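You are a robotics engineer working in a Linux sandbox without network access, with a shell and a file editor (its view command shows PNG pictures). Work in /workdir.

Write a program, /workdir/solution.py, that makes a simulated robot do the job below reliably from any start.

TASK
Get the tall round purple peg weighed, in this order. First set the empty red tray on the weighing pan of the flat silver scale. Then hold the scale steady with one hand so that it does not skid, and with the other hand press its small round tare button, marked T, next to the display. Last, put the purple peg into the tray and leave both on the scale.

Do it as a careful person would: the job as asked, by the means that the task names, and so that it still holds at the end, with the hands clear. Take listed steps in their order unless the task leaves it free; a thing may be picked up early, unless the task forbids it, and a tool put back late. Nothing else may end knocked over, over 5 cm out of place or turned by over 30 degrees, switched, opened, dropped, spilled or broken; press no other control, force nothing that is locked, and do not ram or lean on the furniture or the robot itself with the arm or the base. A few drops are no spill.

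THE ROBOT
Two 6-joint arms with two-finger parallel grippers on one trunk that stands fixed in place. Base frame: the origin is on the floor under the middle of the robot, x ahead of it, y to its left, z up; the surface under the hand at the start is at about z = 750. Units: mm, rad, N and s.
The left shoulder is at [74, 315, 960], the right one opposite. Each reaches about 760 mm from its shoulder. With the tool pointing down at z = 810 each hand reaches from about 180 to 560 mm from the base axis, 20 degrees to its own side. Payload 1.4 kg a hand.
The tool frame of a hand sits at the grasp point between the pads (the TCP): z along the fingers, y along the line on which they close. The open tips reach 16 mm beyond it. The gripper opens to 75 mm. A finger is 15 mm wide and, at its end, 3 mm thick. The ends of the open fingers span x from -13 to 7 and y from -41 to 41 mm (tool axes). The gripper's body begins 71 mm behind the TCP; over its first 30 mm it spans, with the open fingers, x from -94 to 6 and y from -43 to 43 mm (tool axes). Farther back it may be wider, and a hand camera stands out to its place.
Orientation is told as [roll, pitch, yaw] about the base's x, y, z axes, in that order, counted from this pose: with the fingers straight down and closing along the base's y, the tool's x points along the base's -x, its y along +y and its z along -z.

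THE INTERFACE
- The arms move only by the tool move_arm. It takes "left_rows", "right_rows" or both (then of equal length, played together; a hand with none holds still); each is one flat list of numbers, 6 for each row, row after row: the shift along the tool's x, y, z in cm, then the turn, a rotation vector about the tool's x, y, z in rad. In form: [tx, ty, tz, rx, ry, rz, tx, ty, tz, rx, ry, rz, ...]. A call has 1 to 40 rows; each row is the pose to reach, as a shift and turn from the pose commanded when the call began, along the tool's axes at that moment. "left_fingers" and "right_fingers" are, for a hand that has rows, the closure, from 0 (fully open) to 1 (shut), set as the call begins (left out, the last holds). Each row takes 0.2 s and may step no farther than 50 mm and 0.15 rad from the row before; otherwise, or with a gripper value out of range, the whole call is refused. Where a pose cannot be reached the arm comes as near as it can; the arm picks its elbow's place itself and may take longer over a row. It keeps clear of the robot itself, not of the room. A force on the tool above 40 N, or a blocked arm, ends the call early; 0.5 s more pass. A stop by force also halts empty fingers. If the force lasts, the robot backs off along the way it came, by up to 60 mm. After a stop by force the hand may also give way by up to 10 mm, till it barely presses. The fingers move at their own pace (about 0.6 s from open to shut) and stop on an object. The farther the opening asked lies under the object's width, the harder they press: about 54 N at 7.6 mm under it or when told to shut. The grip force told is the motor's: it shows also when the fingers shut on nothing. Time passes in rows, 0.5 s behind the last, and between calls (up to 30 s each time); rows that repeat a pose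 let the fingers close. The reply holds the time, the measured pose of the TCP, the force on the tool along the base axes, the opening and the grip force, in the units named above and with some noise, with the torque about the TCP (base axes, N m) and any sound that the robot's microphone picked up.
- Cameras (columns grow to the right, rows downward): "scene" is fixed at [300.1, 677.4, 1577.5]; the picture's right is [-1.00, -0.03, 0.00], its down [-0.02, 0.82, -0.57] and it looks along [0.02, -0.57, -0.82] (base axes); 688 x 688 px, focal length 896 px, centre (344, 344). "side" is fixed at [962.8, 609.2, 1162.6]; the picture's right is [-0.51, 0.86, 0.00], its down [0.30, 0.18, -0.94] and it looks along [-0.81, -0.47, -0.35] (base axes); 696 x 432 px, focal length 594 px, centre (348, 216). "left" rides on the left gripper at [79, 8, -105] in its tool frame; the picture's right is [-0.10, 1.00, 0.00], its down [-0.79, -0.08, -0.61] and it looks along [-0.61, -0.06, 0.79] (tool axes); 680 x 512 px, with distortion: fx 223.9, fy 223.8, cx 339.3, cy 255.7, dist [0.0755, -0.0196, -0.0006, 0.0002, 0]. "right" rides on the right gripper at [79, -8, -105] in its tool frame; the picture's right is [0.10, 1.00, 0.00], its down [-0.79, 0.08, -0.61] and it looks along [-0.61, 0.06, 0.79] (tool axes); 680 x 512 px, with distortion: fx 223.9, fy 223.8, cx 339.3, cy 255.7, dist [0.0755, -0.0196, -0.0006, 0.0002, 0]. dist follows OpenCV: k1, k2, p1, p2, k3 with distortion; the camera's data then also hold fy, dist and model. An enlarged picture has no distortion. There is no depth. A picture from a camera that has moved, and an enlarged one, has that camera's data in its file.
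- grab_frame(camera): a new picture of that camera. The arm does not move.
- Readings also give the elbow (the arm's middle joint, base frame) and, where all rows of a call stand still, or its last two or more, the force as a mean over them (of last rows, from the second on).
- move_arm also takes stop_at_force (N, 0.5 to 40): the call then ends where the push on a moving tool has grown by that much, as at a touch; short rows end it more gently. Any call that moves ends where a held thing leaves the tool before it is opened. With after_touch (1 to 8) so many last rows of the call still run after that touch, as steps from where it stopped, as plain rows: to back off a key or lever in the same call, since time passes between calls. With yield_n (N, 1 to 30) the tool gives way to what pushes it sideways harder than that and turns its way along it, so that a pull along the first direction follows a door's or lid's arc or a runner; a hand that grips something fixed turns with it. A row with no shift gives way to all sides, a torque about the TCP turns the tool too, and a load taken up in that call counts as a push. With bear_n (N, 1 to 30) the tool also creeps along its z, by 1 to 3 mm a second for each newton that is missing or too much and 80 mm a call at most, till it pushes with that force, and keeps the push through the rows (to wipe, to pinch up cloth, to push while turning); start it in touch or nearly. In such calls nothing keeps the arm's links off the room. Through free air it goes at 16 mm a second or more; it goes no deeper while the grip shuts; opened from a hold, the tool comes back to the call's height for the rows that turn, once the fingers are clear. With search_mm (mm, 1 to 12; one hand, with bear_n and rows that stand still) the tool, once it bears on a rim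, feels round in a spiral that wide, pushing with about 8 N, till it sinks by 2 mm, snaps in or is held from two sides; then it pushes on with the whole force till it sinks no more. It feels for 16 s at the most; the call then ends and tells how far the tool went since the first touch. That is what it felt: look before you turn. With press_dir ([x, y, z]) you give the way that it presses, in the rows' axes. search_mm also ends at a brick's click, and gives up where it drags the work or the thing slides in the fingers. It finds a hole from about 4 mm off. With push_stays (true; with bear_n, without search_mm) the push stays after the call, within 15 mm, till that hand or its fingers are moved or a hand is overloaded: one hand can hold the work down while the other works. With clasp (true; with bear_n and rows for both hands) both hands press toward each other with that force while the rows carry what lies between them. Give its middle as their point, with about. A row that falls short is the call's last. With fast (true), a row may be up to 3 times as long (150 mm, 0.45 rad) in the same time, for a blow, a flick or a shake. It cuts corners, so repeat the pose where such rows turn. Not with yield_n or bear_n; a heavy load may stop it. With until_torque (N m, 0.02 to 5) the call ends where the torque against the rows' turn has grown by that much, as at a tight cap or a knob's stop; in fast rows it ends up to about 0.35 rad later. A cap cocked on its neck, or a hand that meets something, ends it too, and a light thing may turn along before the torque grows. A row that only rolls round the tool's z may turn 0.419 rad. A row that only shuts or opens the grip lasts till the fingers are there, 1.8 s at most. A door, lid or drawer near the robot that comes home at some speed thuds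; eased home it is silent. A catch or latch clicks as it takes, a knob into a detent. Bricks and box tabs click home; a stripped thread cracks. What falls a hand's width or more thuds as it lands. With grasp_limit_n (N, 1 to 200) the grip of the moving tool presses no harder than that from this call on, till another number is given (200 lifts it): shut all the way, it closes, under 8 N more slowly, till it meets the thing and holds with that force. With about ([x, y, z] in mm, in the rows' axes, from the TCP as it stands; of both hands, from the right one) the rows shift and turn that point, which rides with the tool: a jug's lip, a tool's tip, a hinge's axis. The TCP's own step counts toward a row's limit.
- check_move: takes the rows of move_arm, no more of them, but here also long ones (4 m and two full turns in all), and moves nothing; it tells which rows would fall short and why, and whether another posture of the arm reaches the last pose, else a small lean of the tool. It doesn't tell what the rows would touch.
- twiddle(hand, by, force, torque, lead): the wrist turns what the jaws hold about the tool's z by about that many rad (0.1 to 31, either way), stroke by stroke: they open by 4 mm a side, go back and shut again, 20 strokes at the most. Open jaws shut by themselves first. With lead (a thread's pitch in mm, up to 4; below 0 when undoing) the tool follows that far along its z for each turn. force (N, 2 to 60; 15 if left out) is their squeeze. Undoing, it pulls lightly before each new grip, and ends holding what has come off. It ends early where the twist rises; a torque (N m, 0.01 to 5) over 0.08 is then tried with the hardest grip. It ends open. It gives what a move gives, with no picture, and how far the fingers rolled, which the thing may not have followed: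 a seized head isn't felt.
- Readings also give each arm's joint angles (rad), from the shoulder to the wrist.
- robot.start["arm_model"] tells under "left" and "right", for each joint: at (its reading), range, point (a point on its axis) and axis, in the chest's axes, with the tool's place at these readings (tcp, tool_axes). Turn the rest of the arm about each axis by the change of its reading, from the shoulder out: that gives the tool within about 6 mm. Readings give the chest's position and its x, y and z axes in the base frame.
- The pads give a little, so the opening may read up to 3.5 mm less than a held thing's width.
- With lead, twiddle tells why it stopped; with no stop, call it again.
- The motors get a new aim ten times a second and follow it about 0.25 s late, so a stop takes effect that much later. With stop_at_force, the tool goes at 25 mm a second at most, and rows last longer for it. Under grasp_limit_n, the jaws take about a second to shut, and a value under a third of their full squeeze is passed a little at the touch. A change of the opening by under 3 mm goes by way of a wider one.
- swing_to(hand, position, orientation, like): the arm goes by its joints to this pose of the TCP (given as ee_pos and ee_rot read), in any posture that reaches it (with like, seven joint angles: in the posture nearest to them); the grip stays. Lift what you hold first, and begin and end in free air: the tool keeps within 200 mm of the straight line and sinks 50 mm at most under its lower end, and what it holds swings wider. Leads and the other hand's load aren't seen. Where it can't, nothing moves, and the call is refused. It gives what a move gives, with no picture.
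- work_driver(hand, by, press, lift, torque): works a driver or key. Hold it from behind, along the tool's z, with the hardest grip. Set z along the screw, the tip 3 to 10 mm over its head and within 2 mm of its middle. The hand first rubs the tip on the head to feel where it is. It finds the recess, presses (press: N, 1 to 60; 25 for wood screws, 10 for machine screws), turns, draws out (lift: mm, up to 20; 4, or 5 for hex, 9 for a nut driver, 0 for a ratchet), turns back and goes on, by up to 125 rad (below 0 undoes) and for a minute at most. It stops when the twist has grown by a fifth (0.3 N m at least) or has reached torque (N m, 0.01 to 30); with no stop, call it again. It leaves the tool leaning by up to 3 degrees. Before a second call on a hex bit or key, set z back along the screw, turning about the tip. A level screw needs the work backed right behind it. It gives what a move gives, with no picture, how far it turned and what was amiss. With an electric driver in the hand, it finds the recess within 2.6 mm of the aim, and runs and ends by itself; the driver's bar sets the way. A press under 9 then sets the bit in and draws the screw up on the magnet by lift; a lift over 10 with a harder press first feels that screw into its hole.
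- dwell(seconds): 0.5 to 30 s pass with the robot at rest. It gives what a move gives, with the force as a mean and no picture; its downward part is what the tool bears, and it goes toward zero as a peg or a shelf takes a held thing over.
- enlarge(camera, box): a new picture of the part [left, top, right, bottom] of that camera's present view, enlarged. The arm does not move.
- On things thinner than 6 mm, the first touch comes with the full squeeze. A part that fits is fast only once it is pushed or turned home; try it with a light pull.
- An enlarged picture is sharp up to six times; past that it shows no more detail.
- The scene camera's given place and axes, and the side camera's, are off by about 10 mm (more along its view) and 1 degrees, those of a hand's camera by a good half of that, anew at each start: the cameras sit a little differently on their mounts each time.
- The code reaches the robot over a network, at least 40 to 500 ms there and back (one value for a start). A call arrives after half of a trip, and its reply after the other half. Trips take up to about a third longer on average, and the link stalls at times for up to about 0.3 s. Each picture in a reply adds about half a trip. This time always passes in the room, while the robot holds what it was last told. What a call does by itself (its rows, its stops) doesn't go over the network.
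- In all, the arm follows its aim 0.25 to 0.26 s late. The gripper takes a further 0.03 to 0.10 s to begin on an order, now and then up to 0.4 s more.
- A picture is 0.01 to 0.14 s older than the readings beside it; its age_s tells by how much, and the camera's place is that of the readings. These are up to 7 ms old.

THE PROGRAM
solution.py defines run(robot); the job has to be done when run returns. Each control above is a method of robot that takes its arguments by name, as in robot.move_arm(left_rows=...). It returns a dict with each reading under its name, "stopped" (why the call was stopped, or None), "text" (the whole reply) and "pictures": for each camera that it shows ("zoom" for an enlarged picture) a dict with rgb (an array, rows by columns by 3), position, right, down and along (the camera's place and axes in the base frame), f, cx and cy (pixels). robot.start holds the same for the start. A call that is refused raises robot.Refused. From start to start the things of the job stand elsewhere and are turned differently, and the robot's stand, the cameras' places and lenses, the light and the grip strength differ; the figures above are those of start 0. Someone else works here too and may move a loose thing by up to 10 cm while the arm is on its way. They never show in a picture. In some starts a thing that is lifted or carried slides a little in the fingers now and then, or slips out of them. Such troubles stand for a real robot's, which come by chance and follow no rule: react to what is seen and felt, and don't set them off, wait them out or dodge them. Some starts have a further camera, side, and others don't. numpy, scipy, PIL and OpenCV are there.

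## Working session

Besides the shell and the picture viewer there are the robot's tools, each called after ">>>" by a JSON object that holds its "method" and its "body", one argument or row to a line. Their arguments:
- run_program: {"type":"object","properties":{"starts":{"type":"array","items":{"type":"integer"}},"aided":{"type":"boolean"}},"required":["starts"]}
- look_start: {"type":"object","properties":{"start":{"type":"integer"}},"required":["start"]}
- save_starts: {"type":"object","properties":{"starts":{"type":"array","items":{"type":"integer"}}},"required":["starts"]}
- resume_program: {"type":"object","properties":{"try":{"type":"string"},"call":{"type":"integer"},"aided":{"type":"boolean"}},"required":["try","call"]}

Start 0 reads:
time: 0.0
left_ee_pos: [213.8, 513.0, 1004.8]
left_ee_rot: [0.011, 0.002, 0.004]
left_force: [-0.2, -0.6, 0.5]
left_moment: [0.0, -0.02, 0.02]
left_grip_width: 75.1
left_grasp_force: 0.0
left_joint angles: [-0.819, 0.068, 0.0, 1.656, 1.41, 1.58, -0.815]
left_elbow: [86.2, 328.0, 1222.9]
right_ee_pos: [267.7, -52.9, 969.1]
right_ee_rot: [-0.002, -0.003, 0.003]
right_force: [-0.6, -0.2, -0.3]
right_moment: [0.0, 0.02, 0.01]
right_grip_width: 75.1
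right_grasp_force: 0.1
right_joint angles: [0.778, 0.311, 0.0, 1.508, 1.323, 1.574, 0.773]
right_elbow: [132.0, -229.0, 1211.0]
chest position: [0.1, -0.0, 959.9]
chest axes: [[1.0, 0.0, 0.0], [0.0, 1.0, 0.0], [0.0, 0.0, 1.0]]
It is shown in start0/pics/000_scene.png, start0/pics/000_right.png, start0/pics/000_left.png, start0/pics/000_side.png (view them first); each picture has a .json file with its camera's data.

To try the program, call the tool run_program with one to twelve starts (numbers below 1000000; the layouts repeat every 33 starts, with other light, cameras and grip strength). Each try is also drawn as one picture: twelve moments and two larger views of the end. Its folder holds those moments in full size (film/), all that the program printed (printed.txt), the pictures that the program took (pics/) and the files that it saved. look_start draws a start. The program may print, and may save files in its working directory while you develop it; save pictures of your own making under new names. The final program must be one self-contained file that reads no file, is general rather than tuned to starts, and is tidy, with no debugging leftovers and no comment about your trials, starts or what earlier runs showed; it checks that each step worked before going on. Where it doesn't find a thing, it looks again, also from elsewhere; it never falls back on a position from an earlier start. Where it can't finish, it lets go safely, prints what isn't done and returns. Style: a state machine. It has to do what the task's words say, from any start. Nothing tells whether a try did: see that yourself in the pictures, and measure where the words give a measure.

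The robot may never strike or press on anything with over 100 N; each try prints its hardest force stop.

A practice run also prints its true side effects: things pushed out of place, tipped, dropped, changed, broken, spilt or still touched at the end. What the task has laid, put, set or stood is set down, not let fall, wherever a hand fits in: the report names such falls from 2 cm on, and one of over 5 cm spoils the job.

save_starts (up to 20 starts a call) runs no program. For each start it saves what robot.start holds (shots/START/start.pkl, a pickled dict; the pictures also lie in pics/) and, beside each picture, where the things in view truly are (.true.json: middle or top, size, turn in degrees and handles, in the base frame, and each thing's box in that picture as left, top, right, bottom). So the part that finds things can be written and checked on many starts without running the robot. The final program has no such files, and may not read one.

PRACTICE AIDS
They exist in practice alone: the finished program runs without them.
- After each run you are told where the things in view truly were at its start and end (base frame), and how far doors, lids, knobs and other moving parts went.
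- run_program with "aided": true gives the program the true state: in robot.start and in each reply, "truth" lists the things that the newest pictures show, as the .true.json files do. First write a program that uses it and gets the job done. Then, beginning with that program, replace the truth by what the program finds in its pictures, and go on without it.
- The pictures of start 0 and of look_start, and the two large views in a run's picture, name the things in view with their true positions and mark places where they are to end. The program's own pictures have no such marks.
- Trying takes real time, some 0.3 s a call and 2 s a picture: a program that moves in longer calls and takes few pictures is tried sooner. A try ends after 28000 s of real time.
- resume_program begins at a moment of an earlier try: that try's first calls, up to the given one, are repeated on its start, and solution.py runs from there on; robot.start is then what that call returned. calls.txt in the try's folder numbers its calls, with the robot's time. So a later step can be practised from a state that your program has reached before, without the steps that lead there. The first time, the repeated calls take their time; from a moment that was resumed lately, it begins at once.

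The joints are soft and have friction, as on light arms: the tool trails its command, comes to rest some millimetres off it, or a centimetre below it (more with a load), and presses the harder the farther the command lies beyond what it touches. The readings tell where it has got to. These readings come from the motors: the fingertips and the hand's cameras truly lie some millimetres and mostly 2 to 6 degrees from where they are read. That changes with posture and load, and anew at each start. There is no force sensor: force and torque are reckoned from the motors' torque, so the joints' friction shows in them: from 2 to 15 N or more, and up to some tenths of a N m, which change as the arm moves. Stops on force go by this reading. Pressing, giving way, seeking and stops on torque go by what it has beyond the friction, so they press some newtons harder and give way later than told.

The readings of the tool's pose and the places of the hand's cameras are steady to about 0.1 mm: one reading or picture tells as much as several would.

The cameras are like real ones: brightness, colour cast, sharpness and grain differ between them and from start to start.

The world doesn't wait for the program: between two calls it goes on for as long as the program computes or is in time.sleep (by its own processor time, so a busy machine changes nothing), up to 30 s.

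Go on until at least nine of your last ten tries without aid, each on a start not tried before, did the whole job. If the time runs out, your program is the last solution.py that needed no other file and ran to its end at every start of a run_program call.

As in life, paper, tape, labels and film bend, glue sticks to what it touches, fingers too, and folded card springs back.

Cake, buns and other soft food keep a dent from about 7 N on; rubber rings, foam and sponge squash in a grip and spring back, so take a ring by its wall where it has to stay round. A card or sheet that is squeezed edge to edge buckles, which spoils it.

```bash
cd /workdir; ls -laR . | head -50; cat start0/pics/*.json; nproc; free -g; python3 -c "import cv2, scipy, numpy; print(cv2.__version__, scipy.__version__, numpy.__version__)"; pip list 2>/dev/null
```

```text
.:
total 16
drwxr-xr-x  4 agent agent 4096 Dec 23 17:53 .
drwxr-xr-x 22 root  root  4096 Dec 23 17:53 ..
drwxr-xr-x  2 agent agent 4096 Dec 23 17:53 pics
drwxr-xr-x  3 agent agent 4096 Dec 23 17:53 start0

./pics:
total 8
drwxr-xr-x 2 agent agent 4096 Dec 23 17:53 .
drwxr-xr-x 4 agent agent 4096 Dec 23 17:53 ..

./start0:
total 12
drwxr-xr-x 3 agent agent 4096 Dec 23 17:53 .
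drwxr-xr-x 4 agent agent 4096 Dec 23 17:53 ..
drwxr-xr-x 2 agent agent 4096 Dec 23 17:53 pics

./start0/pics:
total 1852
drwxr-xr-x 2 agent agent   4096 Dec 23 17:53 .
drwxr-xr-x 3 agent agent   4096 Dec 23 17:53 ..
-rw-r--r-- 1 agent agent    275 Jan  1  1970 000_left.json
-rw-r--r-- 1 agent agent 384242 Jan  1  1970 000_left.png
-rw-r--r-- 1 agent agent    274 Jan  1  1970 000_right.json
-rw-r--r-- 1 agent agent 415128 Jan  1  1970 000_right.png
-rw-r--r-- 1 agent agent    196 Jan  1  1970 000_scene.json
-rw-r--r-- 1 agent agent 685288 Jan  1  1970 000_scene.png
-rw-r--r-- 1 agent agent    195 Jan  1  1970 000_side.json
-rw-r--r-- 1 agent agent 377350 Jan  1  1970 000_side.png
{"position": [135.2, 519.3, 1110.0], "right": [0.0923, 0.9957, 0.0097], "down": [0.7887, -0.079, 0.6096], "along": [0.6078, -0.0486, -0.7926], "f": 223.9, "cx": 339.3, "cy": 255.7, "fy": 223.8, "dist": [0.0755, -0.0196, -0.0006, 0.0002, 0], "model": "radial", "age_s": 0.114}{"position": [188.3, -61.6, 1073.8], "right": [-0.1041, 0.9946, -0.0026], "down": [0.7846, 0.0837, 0.6143], "along": [0.6112, 0.062, -0.789], "f": 223.9, "cx": 339.3, "cy": 255.7, "fy": 223.8, "dist": [0.0755, -0.0196, -0.0006, 0.0002, 0], "model": "radial", "age_s": 0.095}{"position": [300.1, 677.4, 1577.5], "right": [-0.9996, -0.0292, 0.0], "down": [-0.0241, 0.8239, -0.5662], "along": [0.0166, -0.566, -0.8242], "f": 895.8, "cx": 344.0, "cy": 344.0, "age_s": 0.093}{"position": [962.8, 609.2, 1162.6], "right": [-0.507, 0.8619, 0.0], "down": [0.3037, 0.1786, -0.9359], "along": [-0.8067, -0.4745, -0.3523], "f": 593.5, "cx": 348.0, "cy": 216.0, "age_s": 0.116}2
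               total        used        free      shared  buff/cache   available
Mem:               3           0           3           0           0           3
Swap:              0           0           0
4.12.0 1.16.1 2.3.5
```

View /workdir/start0/pics/000_scene.png

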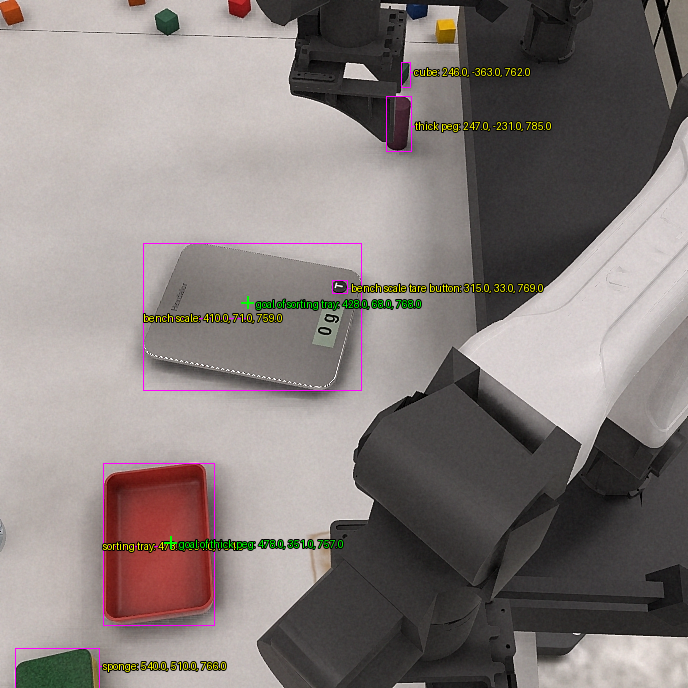

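View /workdir/start0/pics/000_right.png

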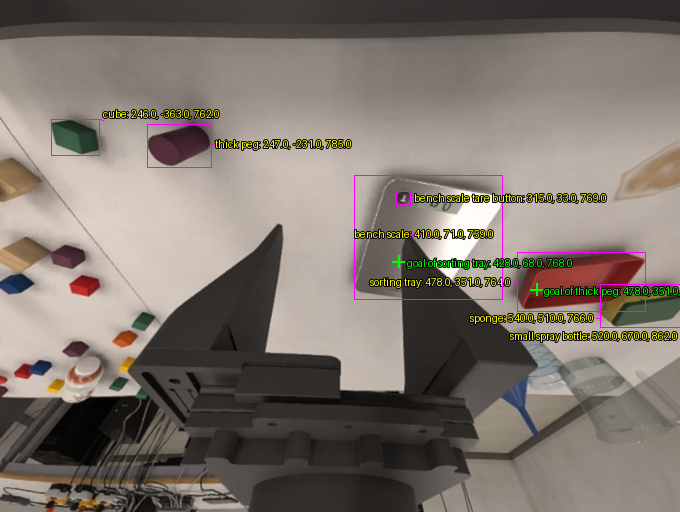

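View /workdir/start0/pics/000_left.png

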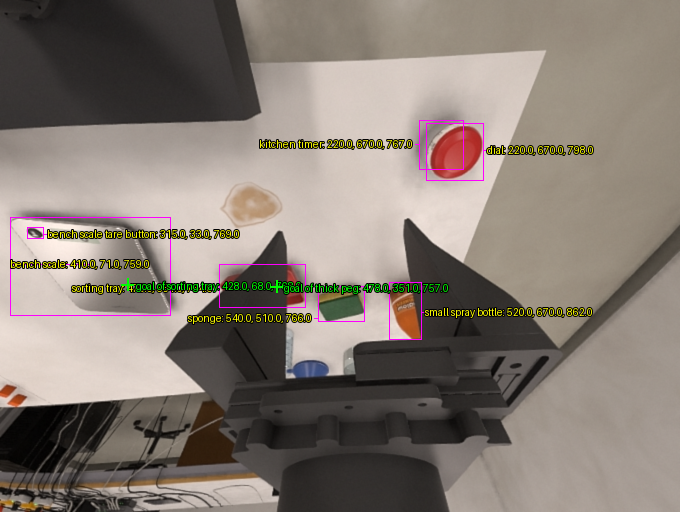

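View /workdir/start0/pics/000_side.png

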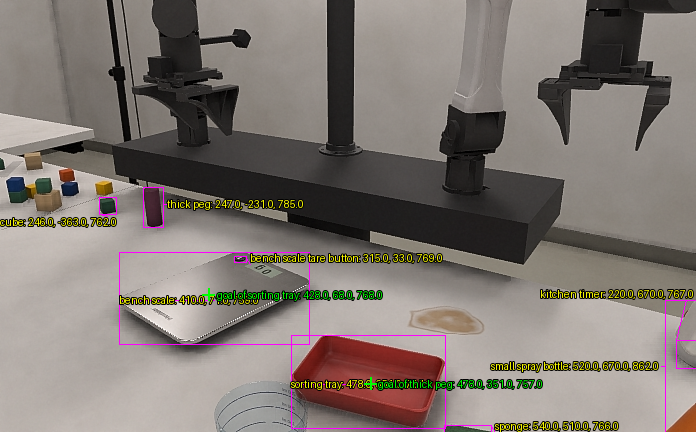

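>>> {"method": "save_starts", "body": {
  "starts": [0,1,2,3,4,5,6,7,8,9,10,11,12,13,14,15,16,17,18,19]
}}

```text
shots/0: start.pkl, pics/000_scene.true.json, pics/000_right.true.json, pics/000_left.true.json, pics/000_side.true.json
shots/1: start.pkl, pics/000_scene.true.json, pics/000_right.true.json, pics/000_left.true.json, pics/000_side.true.json
shots/2: start.pkl, pics/000_scene.true.json, pics/000_right.true.json, pics/000_left.true.json, pics/000_side.true.json
shots/3: start.pkl, pics/000_scene.true.json, pics/000_right.true.json, pics/000_left.true.json, pics/000_side.true.json
shots/4: start.pkl, pics/000_scene.true.json, pics/000_right.true.json, pics/000_left.true.json, pics/000_side.true.json
shots/5: start.pkl, pics/000_scene.true.json, pics/000_right.true.json, pics/000_left.true.json, pics/000_side.true.json
shots/6: start.pkl, pics/000_scene.true.json, pics/000_right.true.json, pics/000_left.true.json, pics/000_side.true.json
shots/7: start.pkl, pics/000_scene.true.json, pics/000_right.true.json, pics/000_left.true.json, pics/000_side.true.json
shots/8: start.pkl, pics/000_scene.true.json, pics/000_right.true.json, pics/000_left.true.json, pics/000_side.true.json
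shots/9: start.pkl, pics/000_scene.true.json, pics/000_right.true.json, pics/000_left.true.json, pics/000_side.true.json
shots/10: start.pkl, pics/000_scene.true.json, pics/000_right.true.json, pics/000_left.true.json, pics/000_side.true.json
shots/11: start.pkl, pics/000_scene.true.json, pics/000_right.true.json, pics/000_left.true.json, pics/000_side.true.json
shots/12: start.pkl, pics/000_scene.true.json, pics/000_right.true.json, pics/000_left.true.json, pics/000_side.true.json
shots/13: start.pkl, pics/000_scene.true.json, pics/000_right.true.json, pics/000_left.true.json, pics/000_side.true.json
shots/14: start.pkl, pics/000_scene.true.json, pics/000_right.true.json, pics/000_left.true.json, pics/000_side.true.json
shots/15: start.pkl, pics/000_scene.true.json, pics/000_right.true.json, pics/000_left.true.json, pics/000_side.true.json
shots/16: start.pkl, pics/000_scene.true.json, pics/000_right.true.json, pics/000_left.true.json, pics/000_side.true.json
shots/17: start.pkl, pics/000_scene.true.json, pics/000_right.true.json, pics/000_left.true.json, pics/000_side.true.json
shots/18: start.pkl, pics/000_scene.true.json, pics/000_right.true.json, pics/000_left.true.json, pics/000_side.true.json
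shots/19: start.pkl, pics/000_scene.true.json, pics/000_right.true.json, pics/000_left.true.json, pics/000_side.true.json
```

```bash
cd /workdir; ls shots/0 shots/0/pics; cat shots/0/pics/000_scene.true.json; python3 - <<'E'
import pickle
d=pickle.load(open('shots/0/start.pkl','rb'))
for k,v in d.items():
    if k=='pictures':
        for c,p in v.items():
            print(c,{a:(b if a!='rgb' else b.shape) for a,b in p.items()})
    else: print(k,':',v)
E
```

```text
shots/0:
pics
start.pkl

shots/0/pics:
000_left.json
000_left.png
000_left.true.json
000_right.json
000_right.png
000_right.true.json
000_scene.json
000_scene.png
000_scene.true.json
000_side.json
000_side.png
000_side.true.json
{"time_s": 0.0, "things": [{"name": "sorting tray", "centre": [478.0, 351.0, 764.0], "size": [150.0, 100.0, 28.0], "yaw": -80.0, "tilt": 0, "foot_top_z": [750.0, 778.0], "box": [103, 463, 214, 625]}, {"name": "bench scale pan", "top": [428.0, 68.0, 768.0], "size": [146.0, 140.0], "yaw": -101.0}, {"name": "bench scale", "centre": [410.0, 71.0, 759.0], "size": [170.0, 220.0, 18.0], "yaw": -101.0, "tilt": 0, "foot_top_z": [750.0, 768.0], "box": [143, 243, 361, 390]}, {"name": "bench scale tare button", "centre": [315.0, 33.0, 769.0], "handles": [[315.0, 33.0, 771.0]], "moves": "slides", "axis": [0.0, 0.0, -1.0], "now": -0.0, "shut_open": [0.0, 2.0], "box": [332, 280, 347, 293]}, {"name": "thick peg", "centre": [247.0, -231.0, 785.0], "size": [28.0, 28.0, 70.0], "yaw": 160.0, "tilt": 0, "foot_top_z": [750.0, 820.0], "box": [386, 96, 411, 151]}, {"name": "dial", "centre": [220.0, 670.0, 798.0], "moves": "turns", "axis": [0.0, 0.0, -1.0], "pivot": [220.0, 670.0, 789.0], "now": 0.0, "shut_open": [0.0, 355.0]}, {"name": "kitchen timer", "centre": [220.0, 670.0, 767.0], "size": [62.0, 62.0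, 34.0], "yaw": -80.0, "tilt": 0, "foot_top_z": [750.0, 784.0]}, {"name": "cube", "centre": [246.0, -363.0, 762.0], "size": [25.0, 25.0, 25.0], "yaw": -26.0, "tilt": 0, "foot_top_z": [750.0, 775.0], "box": [401, 62, 410, 87]}, {"name": "small spray bottle", "centre": [520.0, 670.0, 862.0], "size": [99.0, 52.0, 225.0], "yaw": -70.0, "tilt": 0, "foot_top_z": [750.0, 975.0]}, {"name": "sponge", "centre": [540.0, 510.0, 766.0], "corners": [[581.0, 474.0, 753.0], [557.0, 561.0, 753.0], [499.0, 546.0, 753.0], [523.0, 459.0, 779.0]], "top_z": 782.0, "box": [15, 648, 99, 688]}]}stopped : None
text : time: 0.0
left_ee_pos: [213.8, 513.0, 1004.8]
left_ee_rot: [0.011, 0.002, 0.004]
left_force: [-0.2, -0.6, 0.5]
left_moment: [0.0, -0.02, 0.02]
left_grip_width: 75.1
left_grasp_force: 0.0
left_joint angles: [-0.819, 0.068, 0.0, 1.656, 1.41, 1.58, -0.815]
left_elbow: [86.2, 328.0, 1222.9]
right_ee_pos: [267.7, -52.9, 969.1]
right_ee_rot: [-0.002, -0.003, 0.003]
right_force: [-0.6, -0.2, -0.3]
right_moment: [0.0, 0.02, 0.01]
right_grip_width: 75.1
right_grasp_force: 0.1
right_joint angles: [0.778, 0.311, 0.0, 1.508, 1.323, 1.574, 0.773]
right_elbow: [132.0, -229.0, 1211.0]
chest position: [0.1, -0.0, 959.9]
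chest axes: [[1.0, 0.0, 0.0], [0.0, 1.0, 0.0], [0.0, 0.0, 1.0]]
time : 0.0
left_ee_pos : [213.8, 513.0, 1004.8]
left_ee_rot : [0.011, 0.002, 0.004]
left_force : [-0.2, -0.6, 0.5]
left_moment : [0.0, -0.02, 0.02]
left_grip_width : 75.1
left_grasp_force : 0.0
left_joint angles : [-0.819, 0.068, 0.0, 1.656, 1.41, 1.58, -0.815]
left_elbow : [86.2, 328.0, 1222.9]
right_ee_pos : [267.7, -52.9, 969.1]
right_ee_rot : [-0.002, -0.003, 0.003]
right_force : [-0.6, -0.2, -0.3]
right_moment : [0.0, 0.02, 0.01]
right_grip_width : 75.1
right_grasp_force : 0.1
right_joint angles : [0.778, 0.311, 0.0, 1.508, 1.323, 1.574, 0.773]
right_elbow : [132.0, -229.0, 1211.0]
chest position : [0.1, -0.0, 959.9]
chest axes : [[1.0, 0.0, 0.0], [0.0, 1.0, 0.0], [0.0, 0.0, 1.0]]
scene {'position': array([ 300.1,  677.4, 1577.5]), 'right': array([-0.9996, -0.0292,  0.    ]), 'down': array([-0.0241,  0.8239, -0.5662]), 'along': array([ 0.0166, -0.566 , -0.8242]), 'f': 895.8, 'cx': 344.0, 'cy': 344.0, 'age_s': 0.093, 'rgb': (688, 688, 3)}
right {'position': array([ 188.3,  -61.6, 1073.8]), 'right': array([-0.1041,  0.9946, -0.0026]), 'down': array([0.7846, 0.0837, 0.6143]), 'along': array([ 0.6112,  0.062 , -0.789 ]), 'f': 223.9, 'cx': 339.3, 'cy': 255.7, 'fy': 223.8, 'dist': array([ 0.0755, -0.0196, -0.0006,  0.0002,  0.    ]), 'model': 'radial', 'age_s': 0.095, 'rgb': (512, 680, 3)}
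left {'position': array([ 135.2,  519.3, 1110. ]), 'right': array([0.0923, 0.9957, 0.0097]), 'down': array([ 0.7887, -0.079 ,  0.6096]), 'along': array([ 0.6078, -0.0486, -0.7926]), 'f': 223.9, 'cx': 339.3, 'cy': 255.7, 'fy': 223.8, 'dist': array([ 0.0755, -0.0196, -0.0006,  0.0002,  0.    ]), 'model': 'radial', 'age_s': 0.114, 'rgb': (512, 680, 3)}
side {'position': array([ 962.8,  609.2, 1162.6]), 'right': array([-0.507 ,  0.8619,  0.    ]), 'down': array([ 0.3037,  0.1786, -0.9359]), 'along': array([-0.8067, -0.4745, -0.3523]), 'f': 593.5, 'cx': 348.0, 'cy': 216.0, 'age_s': 0.116, 'rgb': (432, 696, 3)}
arm_model : {'left': {'at': [-0.81908, 0.06824, 0.0, 1.65632, 1.4104, 1.57865, -0.81594], 'range': [[-2.58309, 3.01942], [-1.53589, 2.05949], [0.0, 0.0], [0.03491, 3.05433], [-1.53589, 1.53589], [0.03491, 3.10669], [-2.05949, 2.05949]], 'point': [[60.0, 300.0, -40.9], [73.7, 314.6, 0.0], [73.7, 314.6, 0.0], [86.0, 327.8, 263.4], [257.6, 511.3, 285.1], [284.9, 540.6, 211.4], [257.9, 512.1, 175.8]], 'axis': [[0.0, 0.0, -1.0], [-0.7305, 0.6829, 0.0], [0.0, 0.0, 0.0], [-0.7305, 0.6829, 0.0], [-0.7305, 0.6829, 0.0], [0.6829, 0.7305, 0.0065], [0.0013, -0.0101, 0.9999]], 'slides': [False, False, False, False, False, False, False], 'tcp': [213.7, 513.2, 44.9], 'tool_axes': [[-1.0, -0.0032, 0.0013], [-0.0032, 0.9999, 0.0101], [-0.0013, 0.0101, -0.9999]]}, 'right': {'at': [0.77824, 0.3098, 0.0, 1.50814, 1.32244, 1.57464, 0.77388], 'range': [[-2.58309, 3.01942], [-1.53589, 2.05949], [0.0, 0.0], [0.03491, 3.05433], [-1.53589, 1.53589], [0.03491, 3.10669], [-2.05949, 2.05949]], 'point': [[60.0, -300.0, -40.9], [74.2, -285.9, 0.0], [74.2, -285.9, 0.0], [131.6, -229.4, 251.4], [311.2, -52.4, 249.6], [339.4, -24.6, 175.7], [311.4, -52.4, 140.3]], 'axis': [[0.0, 0.0, 1.0], [-0.702, 0.7122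, 0.0], [0.0, 0.0, 0.0], [-0.702, 0.7122, 0.0], [-0.702, 0.7122, 0.0], [-0.7122, -0.702, -0.0011], [0.0034, -0.0019, -1.0]], 'slides': [False, False, False, False, False, False, False], 'tcp': [267.8, -52.8, 9.2], 'tool_axes': [[-1.0, -0.0043, -0.0034], [-0.0043, 1.0, -0.0019], [0.0034, -0.0019, -1.0]]}}
```

>>> {"method": "save_starts", "body": {
  "starts": [20,21,22,23,24,25,26,27,28,29,30,31,32,33,34,35,36,37,38,39]
}}

```text
shots/20: start.pkl, pics/000_scene.true.json, pics/000_right.true.json, pics/000_left.true.json, pics/000_side.true.json
shots/21: start.pkl, pics/000_scene.true.json, pics/000_right.true.json, pics/000_left.true.json, pics/000_side.true.json
shots/22: start.pkl, pics/000_scene.true.json, pics/000_right.true.json, pics/000_left.true.json, pics/000_side.true.json
shots/23: start.pkl, pics/000_scene.true.json, pics/000_right.true.json, pics/000_left.true.json, pics/000_side.true.json
shots/24: start.pkl, pics/000_scene.true.json, pics/000_right.true.json, pics/000_left.true.json, pics/000_side.true.json
shots/25: start.pkl, pics/000_scene.true.json, pics/000_right.true.json, pics/000_left.true.json, pics/000_side.true.json
shots/26: start.pkl, pics/000_scene.true.json, pics/000_right.true.json, pics/000_left.true.json, pics/000_side.true.json
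shots/27: start.pkl, pics/000_scene.true.json, pics/000_right.true.json, pics/000_left.true.json, pics/000_side.true.json
shots/28: start.pkl, pics/000_scene.true.json, pics/000_right.true.json, pics/000_left.true.json, pics/000_side.true.json
shots/29: start.pkl, pics/000_scene.true.json, pics/000_right.true.json, pics/000_left.true.json, pics/000_side.true.json
shots/30: start.pkl, pics/000_scene.true.json, pics/000_right.true.json, pics/000_left.true.json, pics/000_side.true.json
shots/31: start.pkl, pics/000_scene.true.json, pics/000_right.true.json, pics/000_left.true.json, pics/000_side.true.json
shots/32: start.pkl, pics/000_scene.true.json, pics/000_right.true.json, pics/000_left.true.json, pics/000_side.true.json
shots/33: start.pkl, pics/000_scene.true.json, pics/000_right.true.json, pics/000_left.true.json, pics/000_side.true.json
shots/34: start.pkl, pics/000_scene.true.json, pics/000_right.true.json, pics/000_left.true.json, pics/000_side.true.json
shots/35: start.pkl, pics/000_scene.true.json, pics/000_right.true.json, pics/000_left.true.json, pics/000_side.true.json
shots/36: start.pkl, pics/000_scene.true.json, pics/000_right.true.json, pics/000_left.true.json, pics/000_side.true.json
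shots/37: start.pkl, pics/000_scene.true.json, pics/000_right.true.json, pics/000_left.true.json, pics/000_side.true.json
shots/38: start.pkl, pics/000_scene.true.json, pics/000_right.true.json, pics/000_left.true.json, pics/000_side.true.json
shots/39: start.pkl, pics/000_scene.true.json, pics/000_right.true.json, pics/000_left.true.json, pics/000_side.true.json
```

```bash
cd /workdir; mkdir -p dev; cat > dev/summ.py <<'E'
import pickle, json, glob, sys, numpy as np
for s in range(40):
    d=pickle.load(open(f'shots/{s}/start.pkl','rb'))
    th={}
    for f in glob.glob(f'shots/{s}/pics/*.true.json'):
        for t in json.load(open(f))['things']: th[t['name']]=t
    def g(n):
        t=th.get(n)
        if not t: return None
        return (t.get('centre',t.get('top')), t.get('size'), t.get('yaw'))
    print(s, list(d['pictures']), 'L',d['left_ee_pos'],'R',d['right_ee_pos'], 'chest',d['chest position'], d['chest axes'][0])
    print('   scene cam',d['pictures']['scene']['position'],d['pictures']['scene']['along'],d['pictures']['scene']['f'],d['pictures']['scene']['rgb'].shape)
    for n in ['sorting tray','bench scale','bench scale pan','bench scale tare button','thick peg']:
        print('   ',n,g(n))
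    print('    others',[(n,t.get('centre')) for n,t in th.items() if n not in ['sorting tray','bench scale','bench scale pan','bench scale tare button','thick peg']])
E
python3 dev/summ.py | head -150
```

```text
0 ['scene', 'right', 'left', 'side'] L [213.8, 513.0, 1004.8] R [267.7, -52.9, 969.1] chest [0.1, -0.0, 959.9] [1.0, 0.0, 0.0]
   scene cam [ 300.1  677.4 1577.5] [ 0.0166 -0.566  -0.8242] 895.8 (688, 688, 3)
    sorting tray ([478.0, 351.0, 764.0], [150.0, 100.0, 28.0], -80.0)
    bench scale ([410.0, 71.0, 759.0], [170.0, 220.0, 18.0], -101.0)
    bench scale pan ([428.0, 68.0, 768.0], [146.0, 140.0], -101.0)
    bench scale tare button ([315.0, 33.0, 769.0], None, None)
    thick peg ([247.0, -231.0, 785.0], [28.0, 28.0, 70.0], 160.0)
    others [('dial', [220.0, 670.0, 798.0]), ('kitchen timer', [220.0, 670.0, 767.0]), ('cube', [246.0, -363.0, 762.0]), ('small spray bottle', [520.0, 670.0, 862.0]), ('sponge', [540.0, 510.0, 766.0])]
1 ['scene', 'right', 'left', 'side'] L [239.2, 488.2, 967.7] R [266.9, -56.0, 969.4] chest [-0.0, -0.0, 959.9] [1.0, -0.0002, 0.0]
   scene cam [ 790.7  502.9 1473.3] [-0.5624 -0.4728 -0.6784] 795.1 (688, 688, 3)
    sorting tray ([380.0, 314.0, 764.0], [150.0, 100.0, 28.0], 164.0)
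    bench scale ([396.0, -4.0, 759.0], [170.0, 220.0, 18.0], -47.0)
    bench scale pan ([409.0, 8.0, 768.0], [146.0, 140.0], -47.0)
    bench scale tare button ([371.0, -103.0, 769.0], None, None)
    thick peg ([341.0, -227.0, 785.0], [28.0, 28.0, 70.0], -24.0)
    others [('dial', [270.0, 720.0, 798.0]), ('kitchen timer', [270.0, 720.0, 767.0]), ('cube', [345.0, -433.0, 797.0]), ('sponge', [590.0, 560.0, 766.0]), ('small spray bottle trigger', [560.0, 749.0, 930.0]), ('small spray bottle', [570.0, 720.0, 862.0]), ('plain wooden block', [345.0, -427.0, 767.0])]
2 ['scene', 'right', 'left', 'side'] L [301.1, 254.5, 1017.2] R [268.9, -40.3, 970.0] chest [-0.2, 0.0, 959.9] [1.0, -0.0002, 0.0]
   scene cam [1034.9    7.9 1332.4] [-0.8108  0.0745 -0.5805] 811.2 (688, 688, 3)
    sorting tray ([376.0, 301.0, 764.0], [150.0, 100.0, 28.0], -102.0)
    bench scale ([489.0, 59.0, 759.0], [170.0, 220.0, 18.0], -64.0)
    bench scale pan ([505.0, 67.0, 768.0], [146.0, 140.0], -64.0)
    bench scale tare button ([436.0, -28.0, 769.0], None, None)
    thick peg ([382.0, -182.0, 785.0], [28.0, 28.0, 70.0], 41.0)
    others [('cube', [346.0, -363.0, 762.0])]
3 ['scene', 'right', 'left', 'side'] L [296.8, 260.9, 969.0] R [267.5, -50.7, 1004.2] chest [-0.1, -0.0, 960.1] [1.0, -0.0002, 0.0]
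   scene cam [ 731.6  618.4 1496.6] [-0.4171 -0.548  -0.7251] 774.0 (688, 688, 3)
    sorting tray ([432.0, 369.0, 764.0], [150.0, 100.0, 28.0], -172.0)
    bench scale ([481.0, 27.0, 759.0], [170.0, 220.0, 18.0], -45.0)
    bench scale pan ([494.0, 40.0, 768.0], [146.0, 140.0], -45.0)
    bench scale tare button ([460.0, -73.0, 769.0], None, None)
    thick peg ([255.0, -125.0, 785.0], [28.0, 28.0, 70.0], -119.0)
    others [('cube', [296.0, -363.0, 762.0]), ('sponge', [590.0, 510.0, 766.0]), ('dial', [270.0, 670.0, 798.0])]
4 ['scene', 'right', 'left', 'side'] L [206.0, 518.0, 1028.5] R [268.5, -49.0, 969.4] chest [0.0, -0.2, 960.0] [1.0, 0.0, 0.0]
   scene cam [ 360.6  664.3 1596.5] [ 0.0053 -0.5325 -0.8464] 786.3 (688, 688, 3)
    sorting tray ([550.0, 392.0, 764.0], [150.0, 100.0, 28.0], -59.0)
    bench scale ([393.0, 65.0, 759.0], [170.0, 220.0, 18.0], -81.0)
    bench scale pan ([411.0, 68.0, 768.0], [146.0, 140.0], -81.0)
    bench scale tare button ([317.0, -3.0, 769.0], None, None)
    thick peg ([268.0, -145.0, 785.0], [28.0, 28.0, 70.0], 24.0)
    others [('dial', [270.0, 720.0, 798.0]), ('kitchen timer', [270.0, 720.0, 767.0]), ('cube', [345.0, -433.0, 797.0]), ('plain wooden block', [345.0, -427.0, 767.0])]
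5 ['scene', 'right', 'left', 'side'] L [326.7, 220.2, 969.7] R [270.7, -22.5, 969.1] chest [-0.1, -0.2, 960.0] [1.0, -0.0002, 0.0]
   scene cam [ 889.1 -447.9 1657.8] [-0.5684  0.4534 -0.6865] 945.1 (688, 688, 3)
    sorting tray ([344.0, 288.0, 764.0], [150.0, 100.0, 28.0], -2.0)
    bench scale ([342.0, 53.0, 759.0], [170.0, 220.0, 18.0], -100.0)
    bench scale pan ([360.0, 50.0, 768.0], [146.0, 140.0], -100.0)
    bench scale tare button ([248.0, 14.0, 769.0], None, None)
    thick peg ([253.0, -192.0, 785.0], [28.0, 28.0, 70.0], 44.0)
    others [('cube', [225.0, -411.0, 762.0])]
6 ['scene', 'right', 'left', 'side'] L [323.1, 228.2, 969.4] R [308.8, -126.6, 996.7] chest [0.2, -0.2, 960.0] [1.0, -0.0002, 0.0]
   scene cam [ 966.3  -64.4 1408.7] [-0.7551  0.0788 -0.6508] 744.1 (688, 688, 3)
    sorting tray ([409.0, 246.0, 764.0], [150.0, 100.0, 28.0], -29.0)
    bench scale ([460.0, 42.0, 759.0], [170.0, 220.0, 18.0], -92.0)
    bench scale pan ([478.0, 41.0, 768.0], [146.0, 140.0], -92.0)
    bench scale tare button ([372.0, -10.0, 769.0], None, None)
    thick peg ([441.0, -280.0, 785.0], [28.0, 28.0, 70.0], -174.0)
    others [('cube', [395.0, -483.0, 797.0]), ('plain wooden block', [395.0, -477.0, 767.0])]
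7 ['scene', 'right', 'left', 'side'] L [299.0, 150.1, 970.0] R [319.2, -99.8, 969.9] chest [0.0, -0.2, 959.9] [1.0, -0.0002, 0.0]
   scene cam [ 672.5  454.4 1333.6] [-0.5459 -0.5731 -0.6111] 891.1 (688, 688, 3)
    sorting tray ([396.0, 166.0, 764.0], [150.0, 100.0, 28.0], 174.0)
    bench scale ([326.0, -19.0, 759.0], [170.0, 220.0, 18.0], -96.0)
    bench scale pan ([344.0, -21.0, 768.0], [146.0, 140.0], -96.0)
    bench scale tare button ([235.0, -65.0, 769.0], None, None)
    thick peg ([383.0, -179.0, 785.0], [28.0, 28.0, 70.0], -5.0)
    others [('cube', [296.0, -413.0, 762.0])]
8 ['scene', 'right', 'left', 'side'] L [299.9, 147.4, 970.0] R [258.4, -88.5, 1013.8] chest [-0.0, -0.3, 960.0] [1.0, -0.0002, 0.0]
   scene cam [ 905.9  232.3 1519.9] [-0.5361 -0.2453 -0.8077] 832.2 (688, 688, 3)
    sorting tray ([620.0, 189.0, 764.0], [150.0, 100.0, 28.0], 137.0)
    bench scale ([490.0, -32.0, 759.0], [170.0, 220.0, 18.0], -68.0)
    bench scale pan ([507.0, -25.0, 768.0], [146.0, 140.0], -68.0)
    bench scale tare button ([431.0, -116.0, 769.0], None, None)
    thick peg ([289.0, -117.0, 785.0], [28.0, 28.0, 70.0], -65.0)
    others [('cube', [346.0, -413.0, 762.0])]
9 ['scene', 'right', 'left', 'side'] L [298.3, 258.2, 1016.7] R [270.0, -33.0, 997.2] chest [0.1, 0.1, 960.0] [1.0, 0.0, 0.0]
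   scene cam [ 885.4  540.3 1395.2] [-0.6265 -0.4917 -0.6048] 834.4 (688, 688, 3)
    sorting tray ([428.0, 352.0, 764.0], [150.0, 100.0, 28.0], -140.0)
    bench scale ([460.0, 44.0, 759.0], [170.0, 220.0, 18.0], -77.0)
    bench scale pan ([478.0, 48.0, 768.0], [146.0, 140.0], -77.0)
    bench scale tare button ([388.0, -29.0, 769.0], None, None)
    thick peg ([358.0, -97.0, 785.0], [28.0, 28.0, 70.0], -75.0)
    others [('cube', [296.0, -363.0, 762.0])]
10 ['scene', 'right', 'left', 'side'] L [247.4, 479.1, 968.5] R [308.3, -126.9, 969.5] chest [0.1, -0.1, 960.0] [1.0, -0.0002, 0.0]
   scene cam [ 783.2  536.7 1567.4] [-0.3921 -0.5064 -0.768 ] 842.1 (688, 688, 3)
    sorting tray ([604.0, 281.0, 764.0], [150.0, 100.0, 28.0], 17.0)
    bench scale ([454.0, 6.0, 759.0], [170.0, 220.0, 18.0], -51.0)
    bench scale pan ([468.0, 17.0, 768.0], [146.0, 140.0], -51.0)
    bench scale tare button ([422.0, -91.0, 769.0], None, None)
    thick peg ([422.0, -229.0, 785.0], [28.0, 28.0, 70.0], 88.0)
    others [('dial', [320.0, 670.0, 798.0]), ('kitchen timer', [320.0, 670.0, 767.0]), ('cube', [316.0, -518.0, 762.0]), ('plain wooden block', [395.0, -477.0, 767.0]), ('small spray bottle trigger', [610.0, 699.0, 930.0]), ('small spray bottle', [620.0, 670.0, 862.0]), ('sponge', [640.0, 510.0, 766.0])]
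11 ['scene', 'right', 'left', 'side'] L [255.3, 471.2, 966.6] R [302.2, -138.6, 968.9] chest [0.1, -0.1, 960.0] [1.0, -0.0002, 0.0]
   scene cam [ 986.4 -134.5 1404.7] [-0.7092  0.2305 -0.6663] 880.8 (688, 688, 3)
    sorting tray ([534.0, 203.0, 764.0], [150.0, 100.0, 28.0], -107.0)
    bench scale ([469.0, -30.0, 759.0], [170.0, 220.0, 18.0], -100.0)
    bench scale pan ([487.0, -33.0, 768.0], [146.0, 140.0], -100.0)
    bench scale tare button ([375.0, -70.0, 769.0], None, None)
    thick peg ([269.0, -163.0, 785.0], [28.0, 28.0, 70.0], -44.0)
    others [('dial', [320.0, 670.0, 798.0]), ('kitchen timer', [320.0, 670.0, 767.0]), ('cube', [316.0, -518.0, 762.0]), ('plain wooden block', [395.0, -477.0, 767.0]), ('small spray bottle trigger', [610.0, 699.0, 930.0]), ('sponge', [640.0, 510.0, 766.0]), ('small spray bottle', [620.0, 670.0, 862.0])]
12 ['scene', 'right', 'left', 'side'] L [257.0, 471.6, 1007.4] R [297.7, -150.0, 969.2] chest [-0.0, 0.1, 959.7] [1.0, -0.0002, 0.0]
   scene cam [1506.5  713.1 1737.3] [-0.767  -0.369  -0.5249] 945.1 (688, 688, 3)
    sorting tray ([404.0, 274.0, 764.0], [150.0, 100.0, 28.0], 47.0)
    bench scale ([355.0, -47.0, 759.0], [170.0, 220.0, 18.0], -50.0)
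    bench scale pan ([369.0, -35.0, 768.0], [146.0, 140.0], -50.0)
    bench scale tare button ([325.0, -145.0, 769.0], None, None)
    thick peg ([361.0, -235.0, 785.0], [28.0, 28.0, 70.0], -155.0)
    others [('cube', [316.0, -521.0, 762.0]), ('dial', [270.0, 720.0, 798.0]), ('kitchen timer', [270.0, 720.0, 767.0]), ('plain wooden block', [345.0, -427.0, 767.0]), ('sponge', [590.0, 560.0, 766.0])]
13 ['scene', 'right', 'left', 'side'] L [186.1, 531.9, 968.4] R [270.6, -24.4, 970.2] chest [0.0, 0.1, 960.1] [1.0, -0.0002, 0.0]
   scene cam [ 665.9  712.4 1467.7] [-0.3366 -0.6187 -0.7098] 769.4 (688, 688, 3)
    sorting tray ([562.0, 397.0, 764.0], [150.0, 100.0, 28.0], -2.0)
    bench scale ([342.0, 143.0, 759.0], [170.0, 220.0, 18.0], -63.0)
    bench scale pan ([358.0, 151.0, 768.0], [146.0, 140.0], -63.0)
    bench scale tare button ([290.0, 55.0, 769.0], None, None)
    thick peg ([367.0, -127.0, 785.0], [28.0, 28.0, 70.0], -47.0)
    others [('dial', [320.0, 720.0, 798.0]), ('kitchen timer', [320.0, 720.0, 767.0]), ('cube', [275.0, -411.0, 762.0])]
14 ['scene', 'right', 'left', 'side'] L [324.2, 223.5, 969.2] R [270.2, -31.3, 969.4] chest [0.0, -0.0, 960.0] [1.0, -0.0002, 0.0]
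   scene cam [ 666.7 -294.7 1513.7] [-0.4293  0.4678 -0.7725] 786.7 (688, 688, 3)
    sorting tray ([415.0, 334.0, 764.0], [150.0, 100.0, 28.0], 38.0)
    bench scale ([404.0, 64.0, 759.0], [170.0, 220.0, 18.0], -108.0)
    bench scale pan ([421.0, 58.0, 768.0], [146.0, 140.0], -108.0)
    bench scale tare button ([305.0, 39.0, 769.0], None, None)
    thick peg ([276.0, -202.0, 785.0], [28.0, 28.0, 70.0], -156.0)
    others [('cube', [275.0, -411.0, 762.0])]
15 ['scene', 'right', 'left', 'side'] L [249.0, 478.5, 967.3] R [311.4, -117.7, 969.7] chest [0.0, 0.0, 960.0] [1.0, -0.0002, 0.0]
   scene cam [ 551.4  737.  1478.8] [-0.2098 -0.7128 -0.6693] 945.1 (688, 688, 3)
    sorting tray ([514.0, 223.0, 764.0], [150.0, 100.0, 28.0], 24.0)
    bench scale ([418.0, 19.0, 759.0], [170.0, 220.0, 18.0], -95.0)
    bench scale pan ([436.0, 17.0, 768.0], [146.0, 140.0], -95.0)
    bench scale tare button ([327.0, -28.0, 769.0], None, None)
    thick peg ([492.0, -236.0, 785.0], [28.0, 28.0, 70.0], -174.0)
    others [('cube', [416.0, -468.0, 762.0]), ('dial', [420.0, 720.0, 798.0]), ('kitchen timer', [420.0, 720.0, 767.0]), ('plain wooden block', [495.0, -427.0, 767.0])]
16 ['scene', 'right', 'left', 'side'] L [293.6, 314.3, 968.8] R [272.5, -28.2, 969.5] chest [-0.2, 0.1, 960.1] [1.0, -0.0002, 0.0]
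   scene cam [ 972.9  173.6 1371.7] [-0.7628 -0.0383 -0.6454] 750.9 (688, 688, 3)
    sorting tray ([516.0, 344.0, 764.0], [150.0, 100.0, 28.0], 119.0)
    bench scale ([358.0, 104.0, 759.0], [170.0, 220.0, 18.0], -96.0)
    bench scale pan ([376.0, 102.0, 768.0], [146.0, 140.0], -96.0)
    bench scale tare button ([267.0, 58.0, 769.0], None, None)
    thick peg ([360.0, -143.0, 785.0], [28.0, 28.0, 70.0], -134.0)
    others [('cube', [345.0, -433.0, 797.0]), ('sponge', [590.0, 560.0, 766.0]), ('dial', [270.0, 720.0, 798.0])]
17 ['scene', 'right', 'left', 'side'] L [188.5, 526.1, 1026.0] R [271.8, 13.1, 970.6] chest [-0.1, -0.1, 959.9] [1.0, -0.0002, 0.0]
   scene cam [1076.2 -265.4 1753.9] [-0.6217  0.3165 -0.7165] 945.1 (688, 688, 3)
    sorting tray ([411.0, 416.0, 764.0], [150.0, 100.0, 28.0], -61.0)
    bench scale ([383.0, 96.0, 759.0], [170.0, 220.0, 18.0], -55.0)
    bench scale pan ([398.0, 106.0, 768.0], [146.0, 140.0], -55.0)
    bench scale tare button ([345.0, 1.0, 769.0], None, None)
    thick peg ([222.0, -198.0, 785.0], [28.0, 28.0, 70.0], 127.0)
    others [('dial', [270.0, 720.0, 798.0]), ('kitchen timer', [270.0, 720.0, 767.0]), ('cube', [296.0, -313.0, 762.0])]
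18 ['scene', 'right', 'left', 'side'] L [228.0, 503.3, 968.3] R [321.2, -87.2, 969.5] chest [-0.0, 0.1, 960.2] [1.0, 0.0, 0.0]
   scene cam [ 823.2  953.3 1596. ] [-0.4    -0.7005 -0.5911] 945.1 (688, 688, 3)
    sorting tray ([482.0, 293.0, 764.0], [150.0, 100.0, 28.0], 13.0)
    bench scale ([354.0, 16.0, 759.0], [170.0, 220.0, 18.0], -100.0)
    bench scale pan ([372.0, 13.0, 768.0], [146.0, 140.0], -100.0)
    bench scale tare button ([260.0, -23.0, 769.0], None, None)Traceback (most recent call last):
  File "/workdir/dev/summ.py", line 14, in <module>
    print('   ',n,g(n))
    ~~~~~^^^^^^^^^^^^^^
BrokenPipeError: [Errno 32] Broken pipe
```

```bash
cd /workdir; cat > dev/mont.py <<'E'
import cv2, sys, numpy as np, os
def mont(ims, cols, w):
    out=[]
    h=max(int(i.shape[0]*w/i.shape[1]) for i in ims)
    for i in ims:
        r=cv2.resize(i,(w,int(i.shape[0]*w/i.shape[1])),interpolation=cv2.INTER_AREA)
        c=np.zeros((h,w,3),np.uint8); c[:r.shape[0]]=r; out.append(c)
    while len(out)%cols: out.append(np.zeros_like(out[0]))
    return np.vstack([np.hstack(out[i:i+cols]) for i in range(0,len(out),cols)])
if __name__=='__main__':
    cam=sys.argv[1]; a,b=int(sys.argv[2]),int(sys.argv[3])
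    ims=[]
    for s in range(a,b):
        p=f'shots/{s}/pics/000_{cam}.png'
        if not os.path.exists(p): continue
        i=cv2.imread(p); cv2.putText(i,str(s),(10,40),0,1.2,(0,255,255),3); ims.append(i)
    cv2.imwrite('dev/m.png',mont(ims,4,480))
E
python3 dev/mont.py scene 0 12; cp dev/m.png dev/m0.png; python3 dev/mont.py scene 12 24; cp dev/m.png dev/m1.png;  python3 dev/mont.py scene 24 36; cp dev/m.png dev/m2.png
```

```text
(no output)
```

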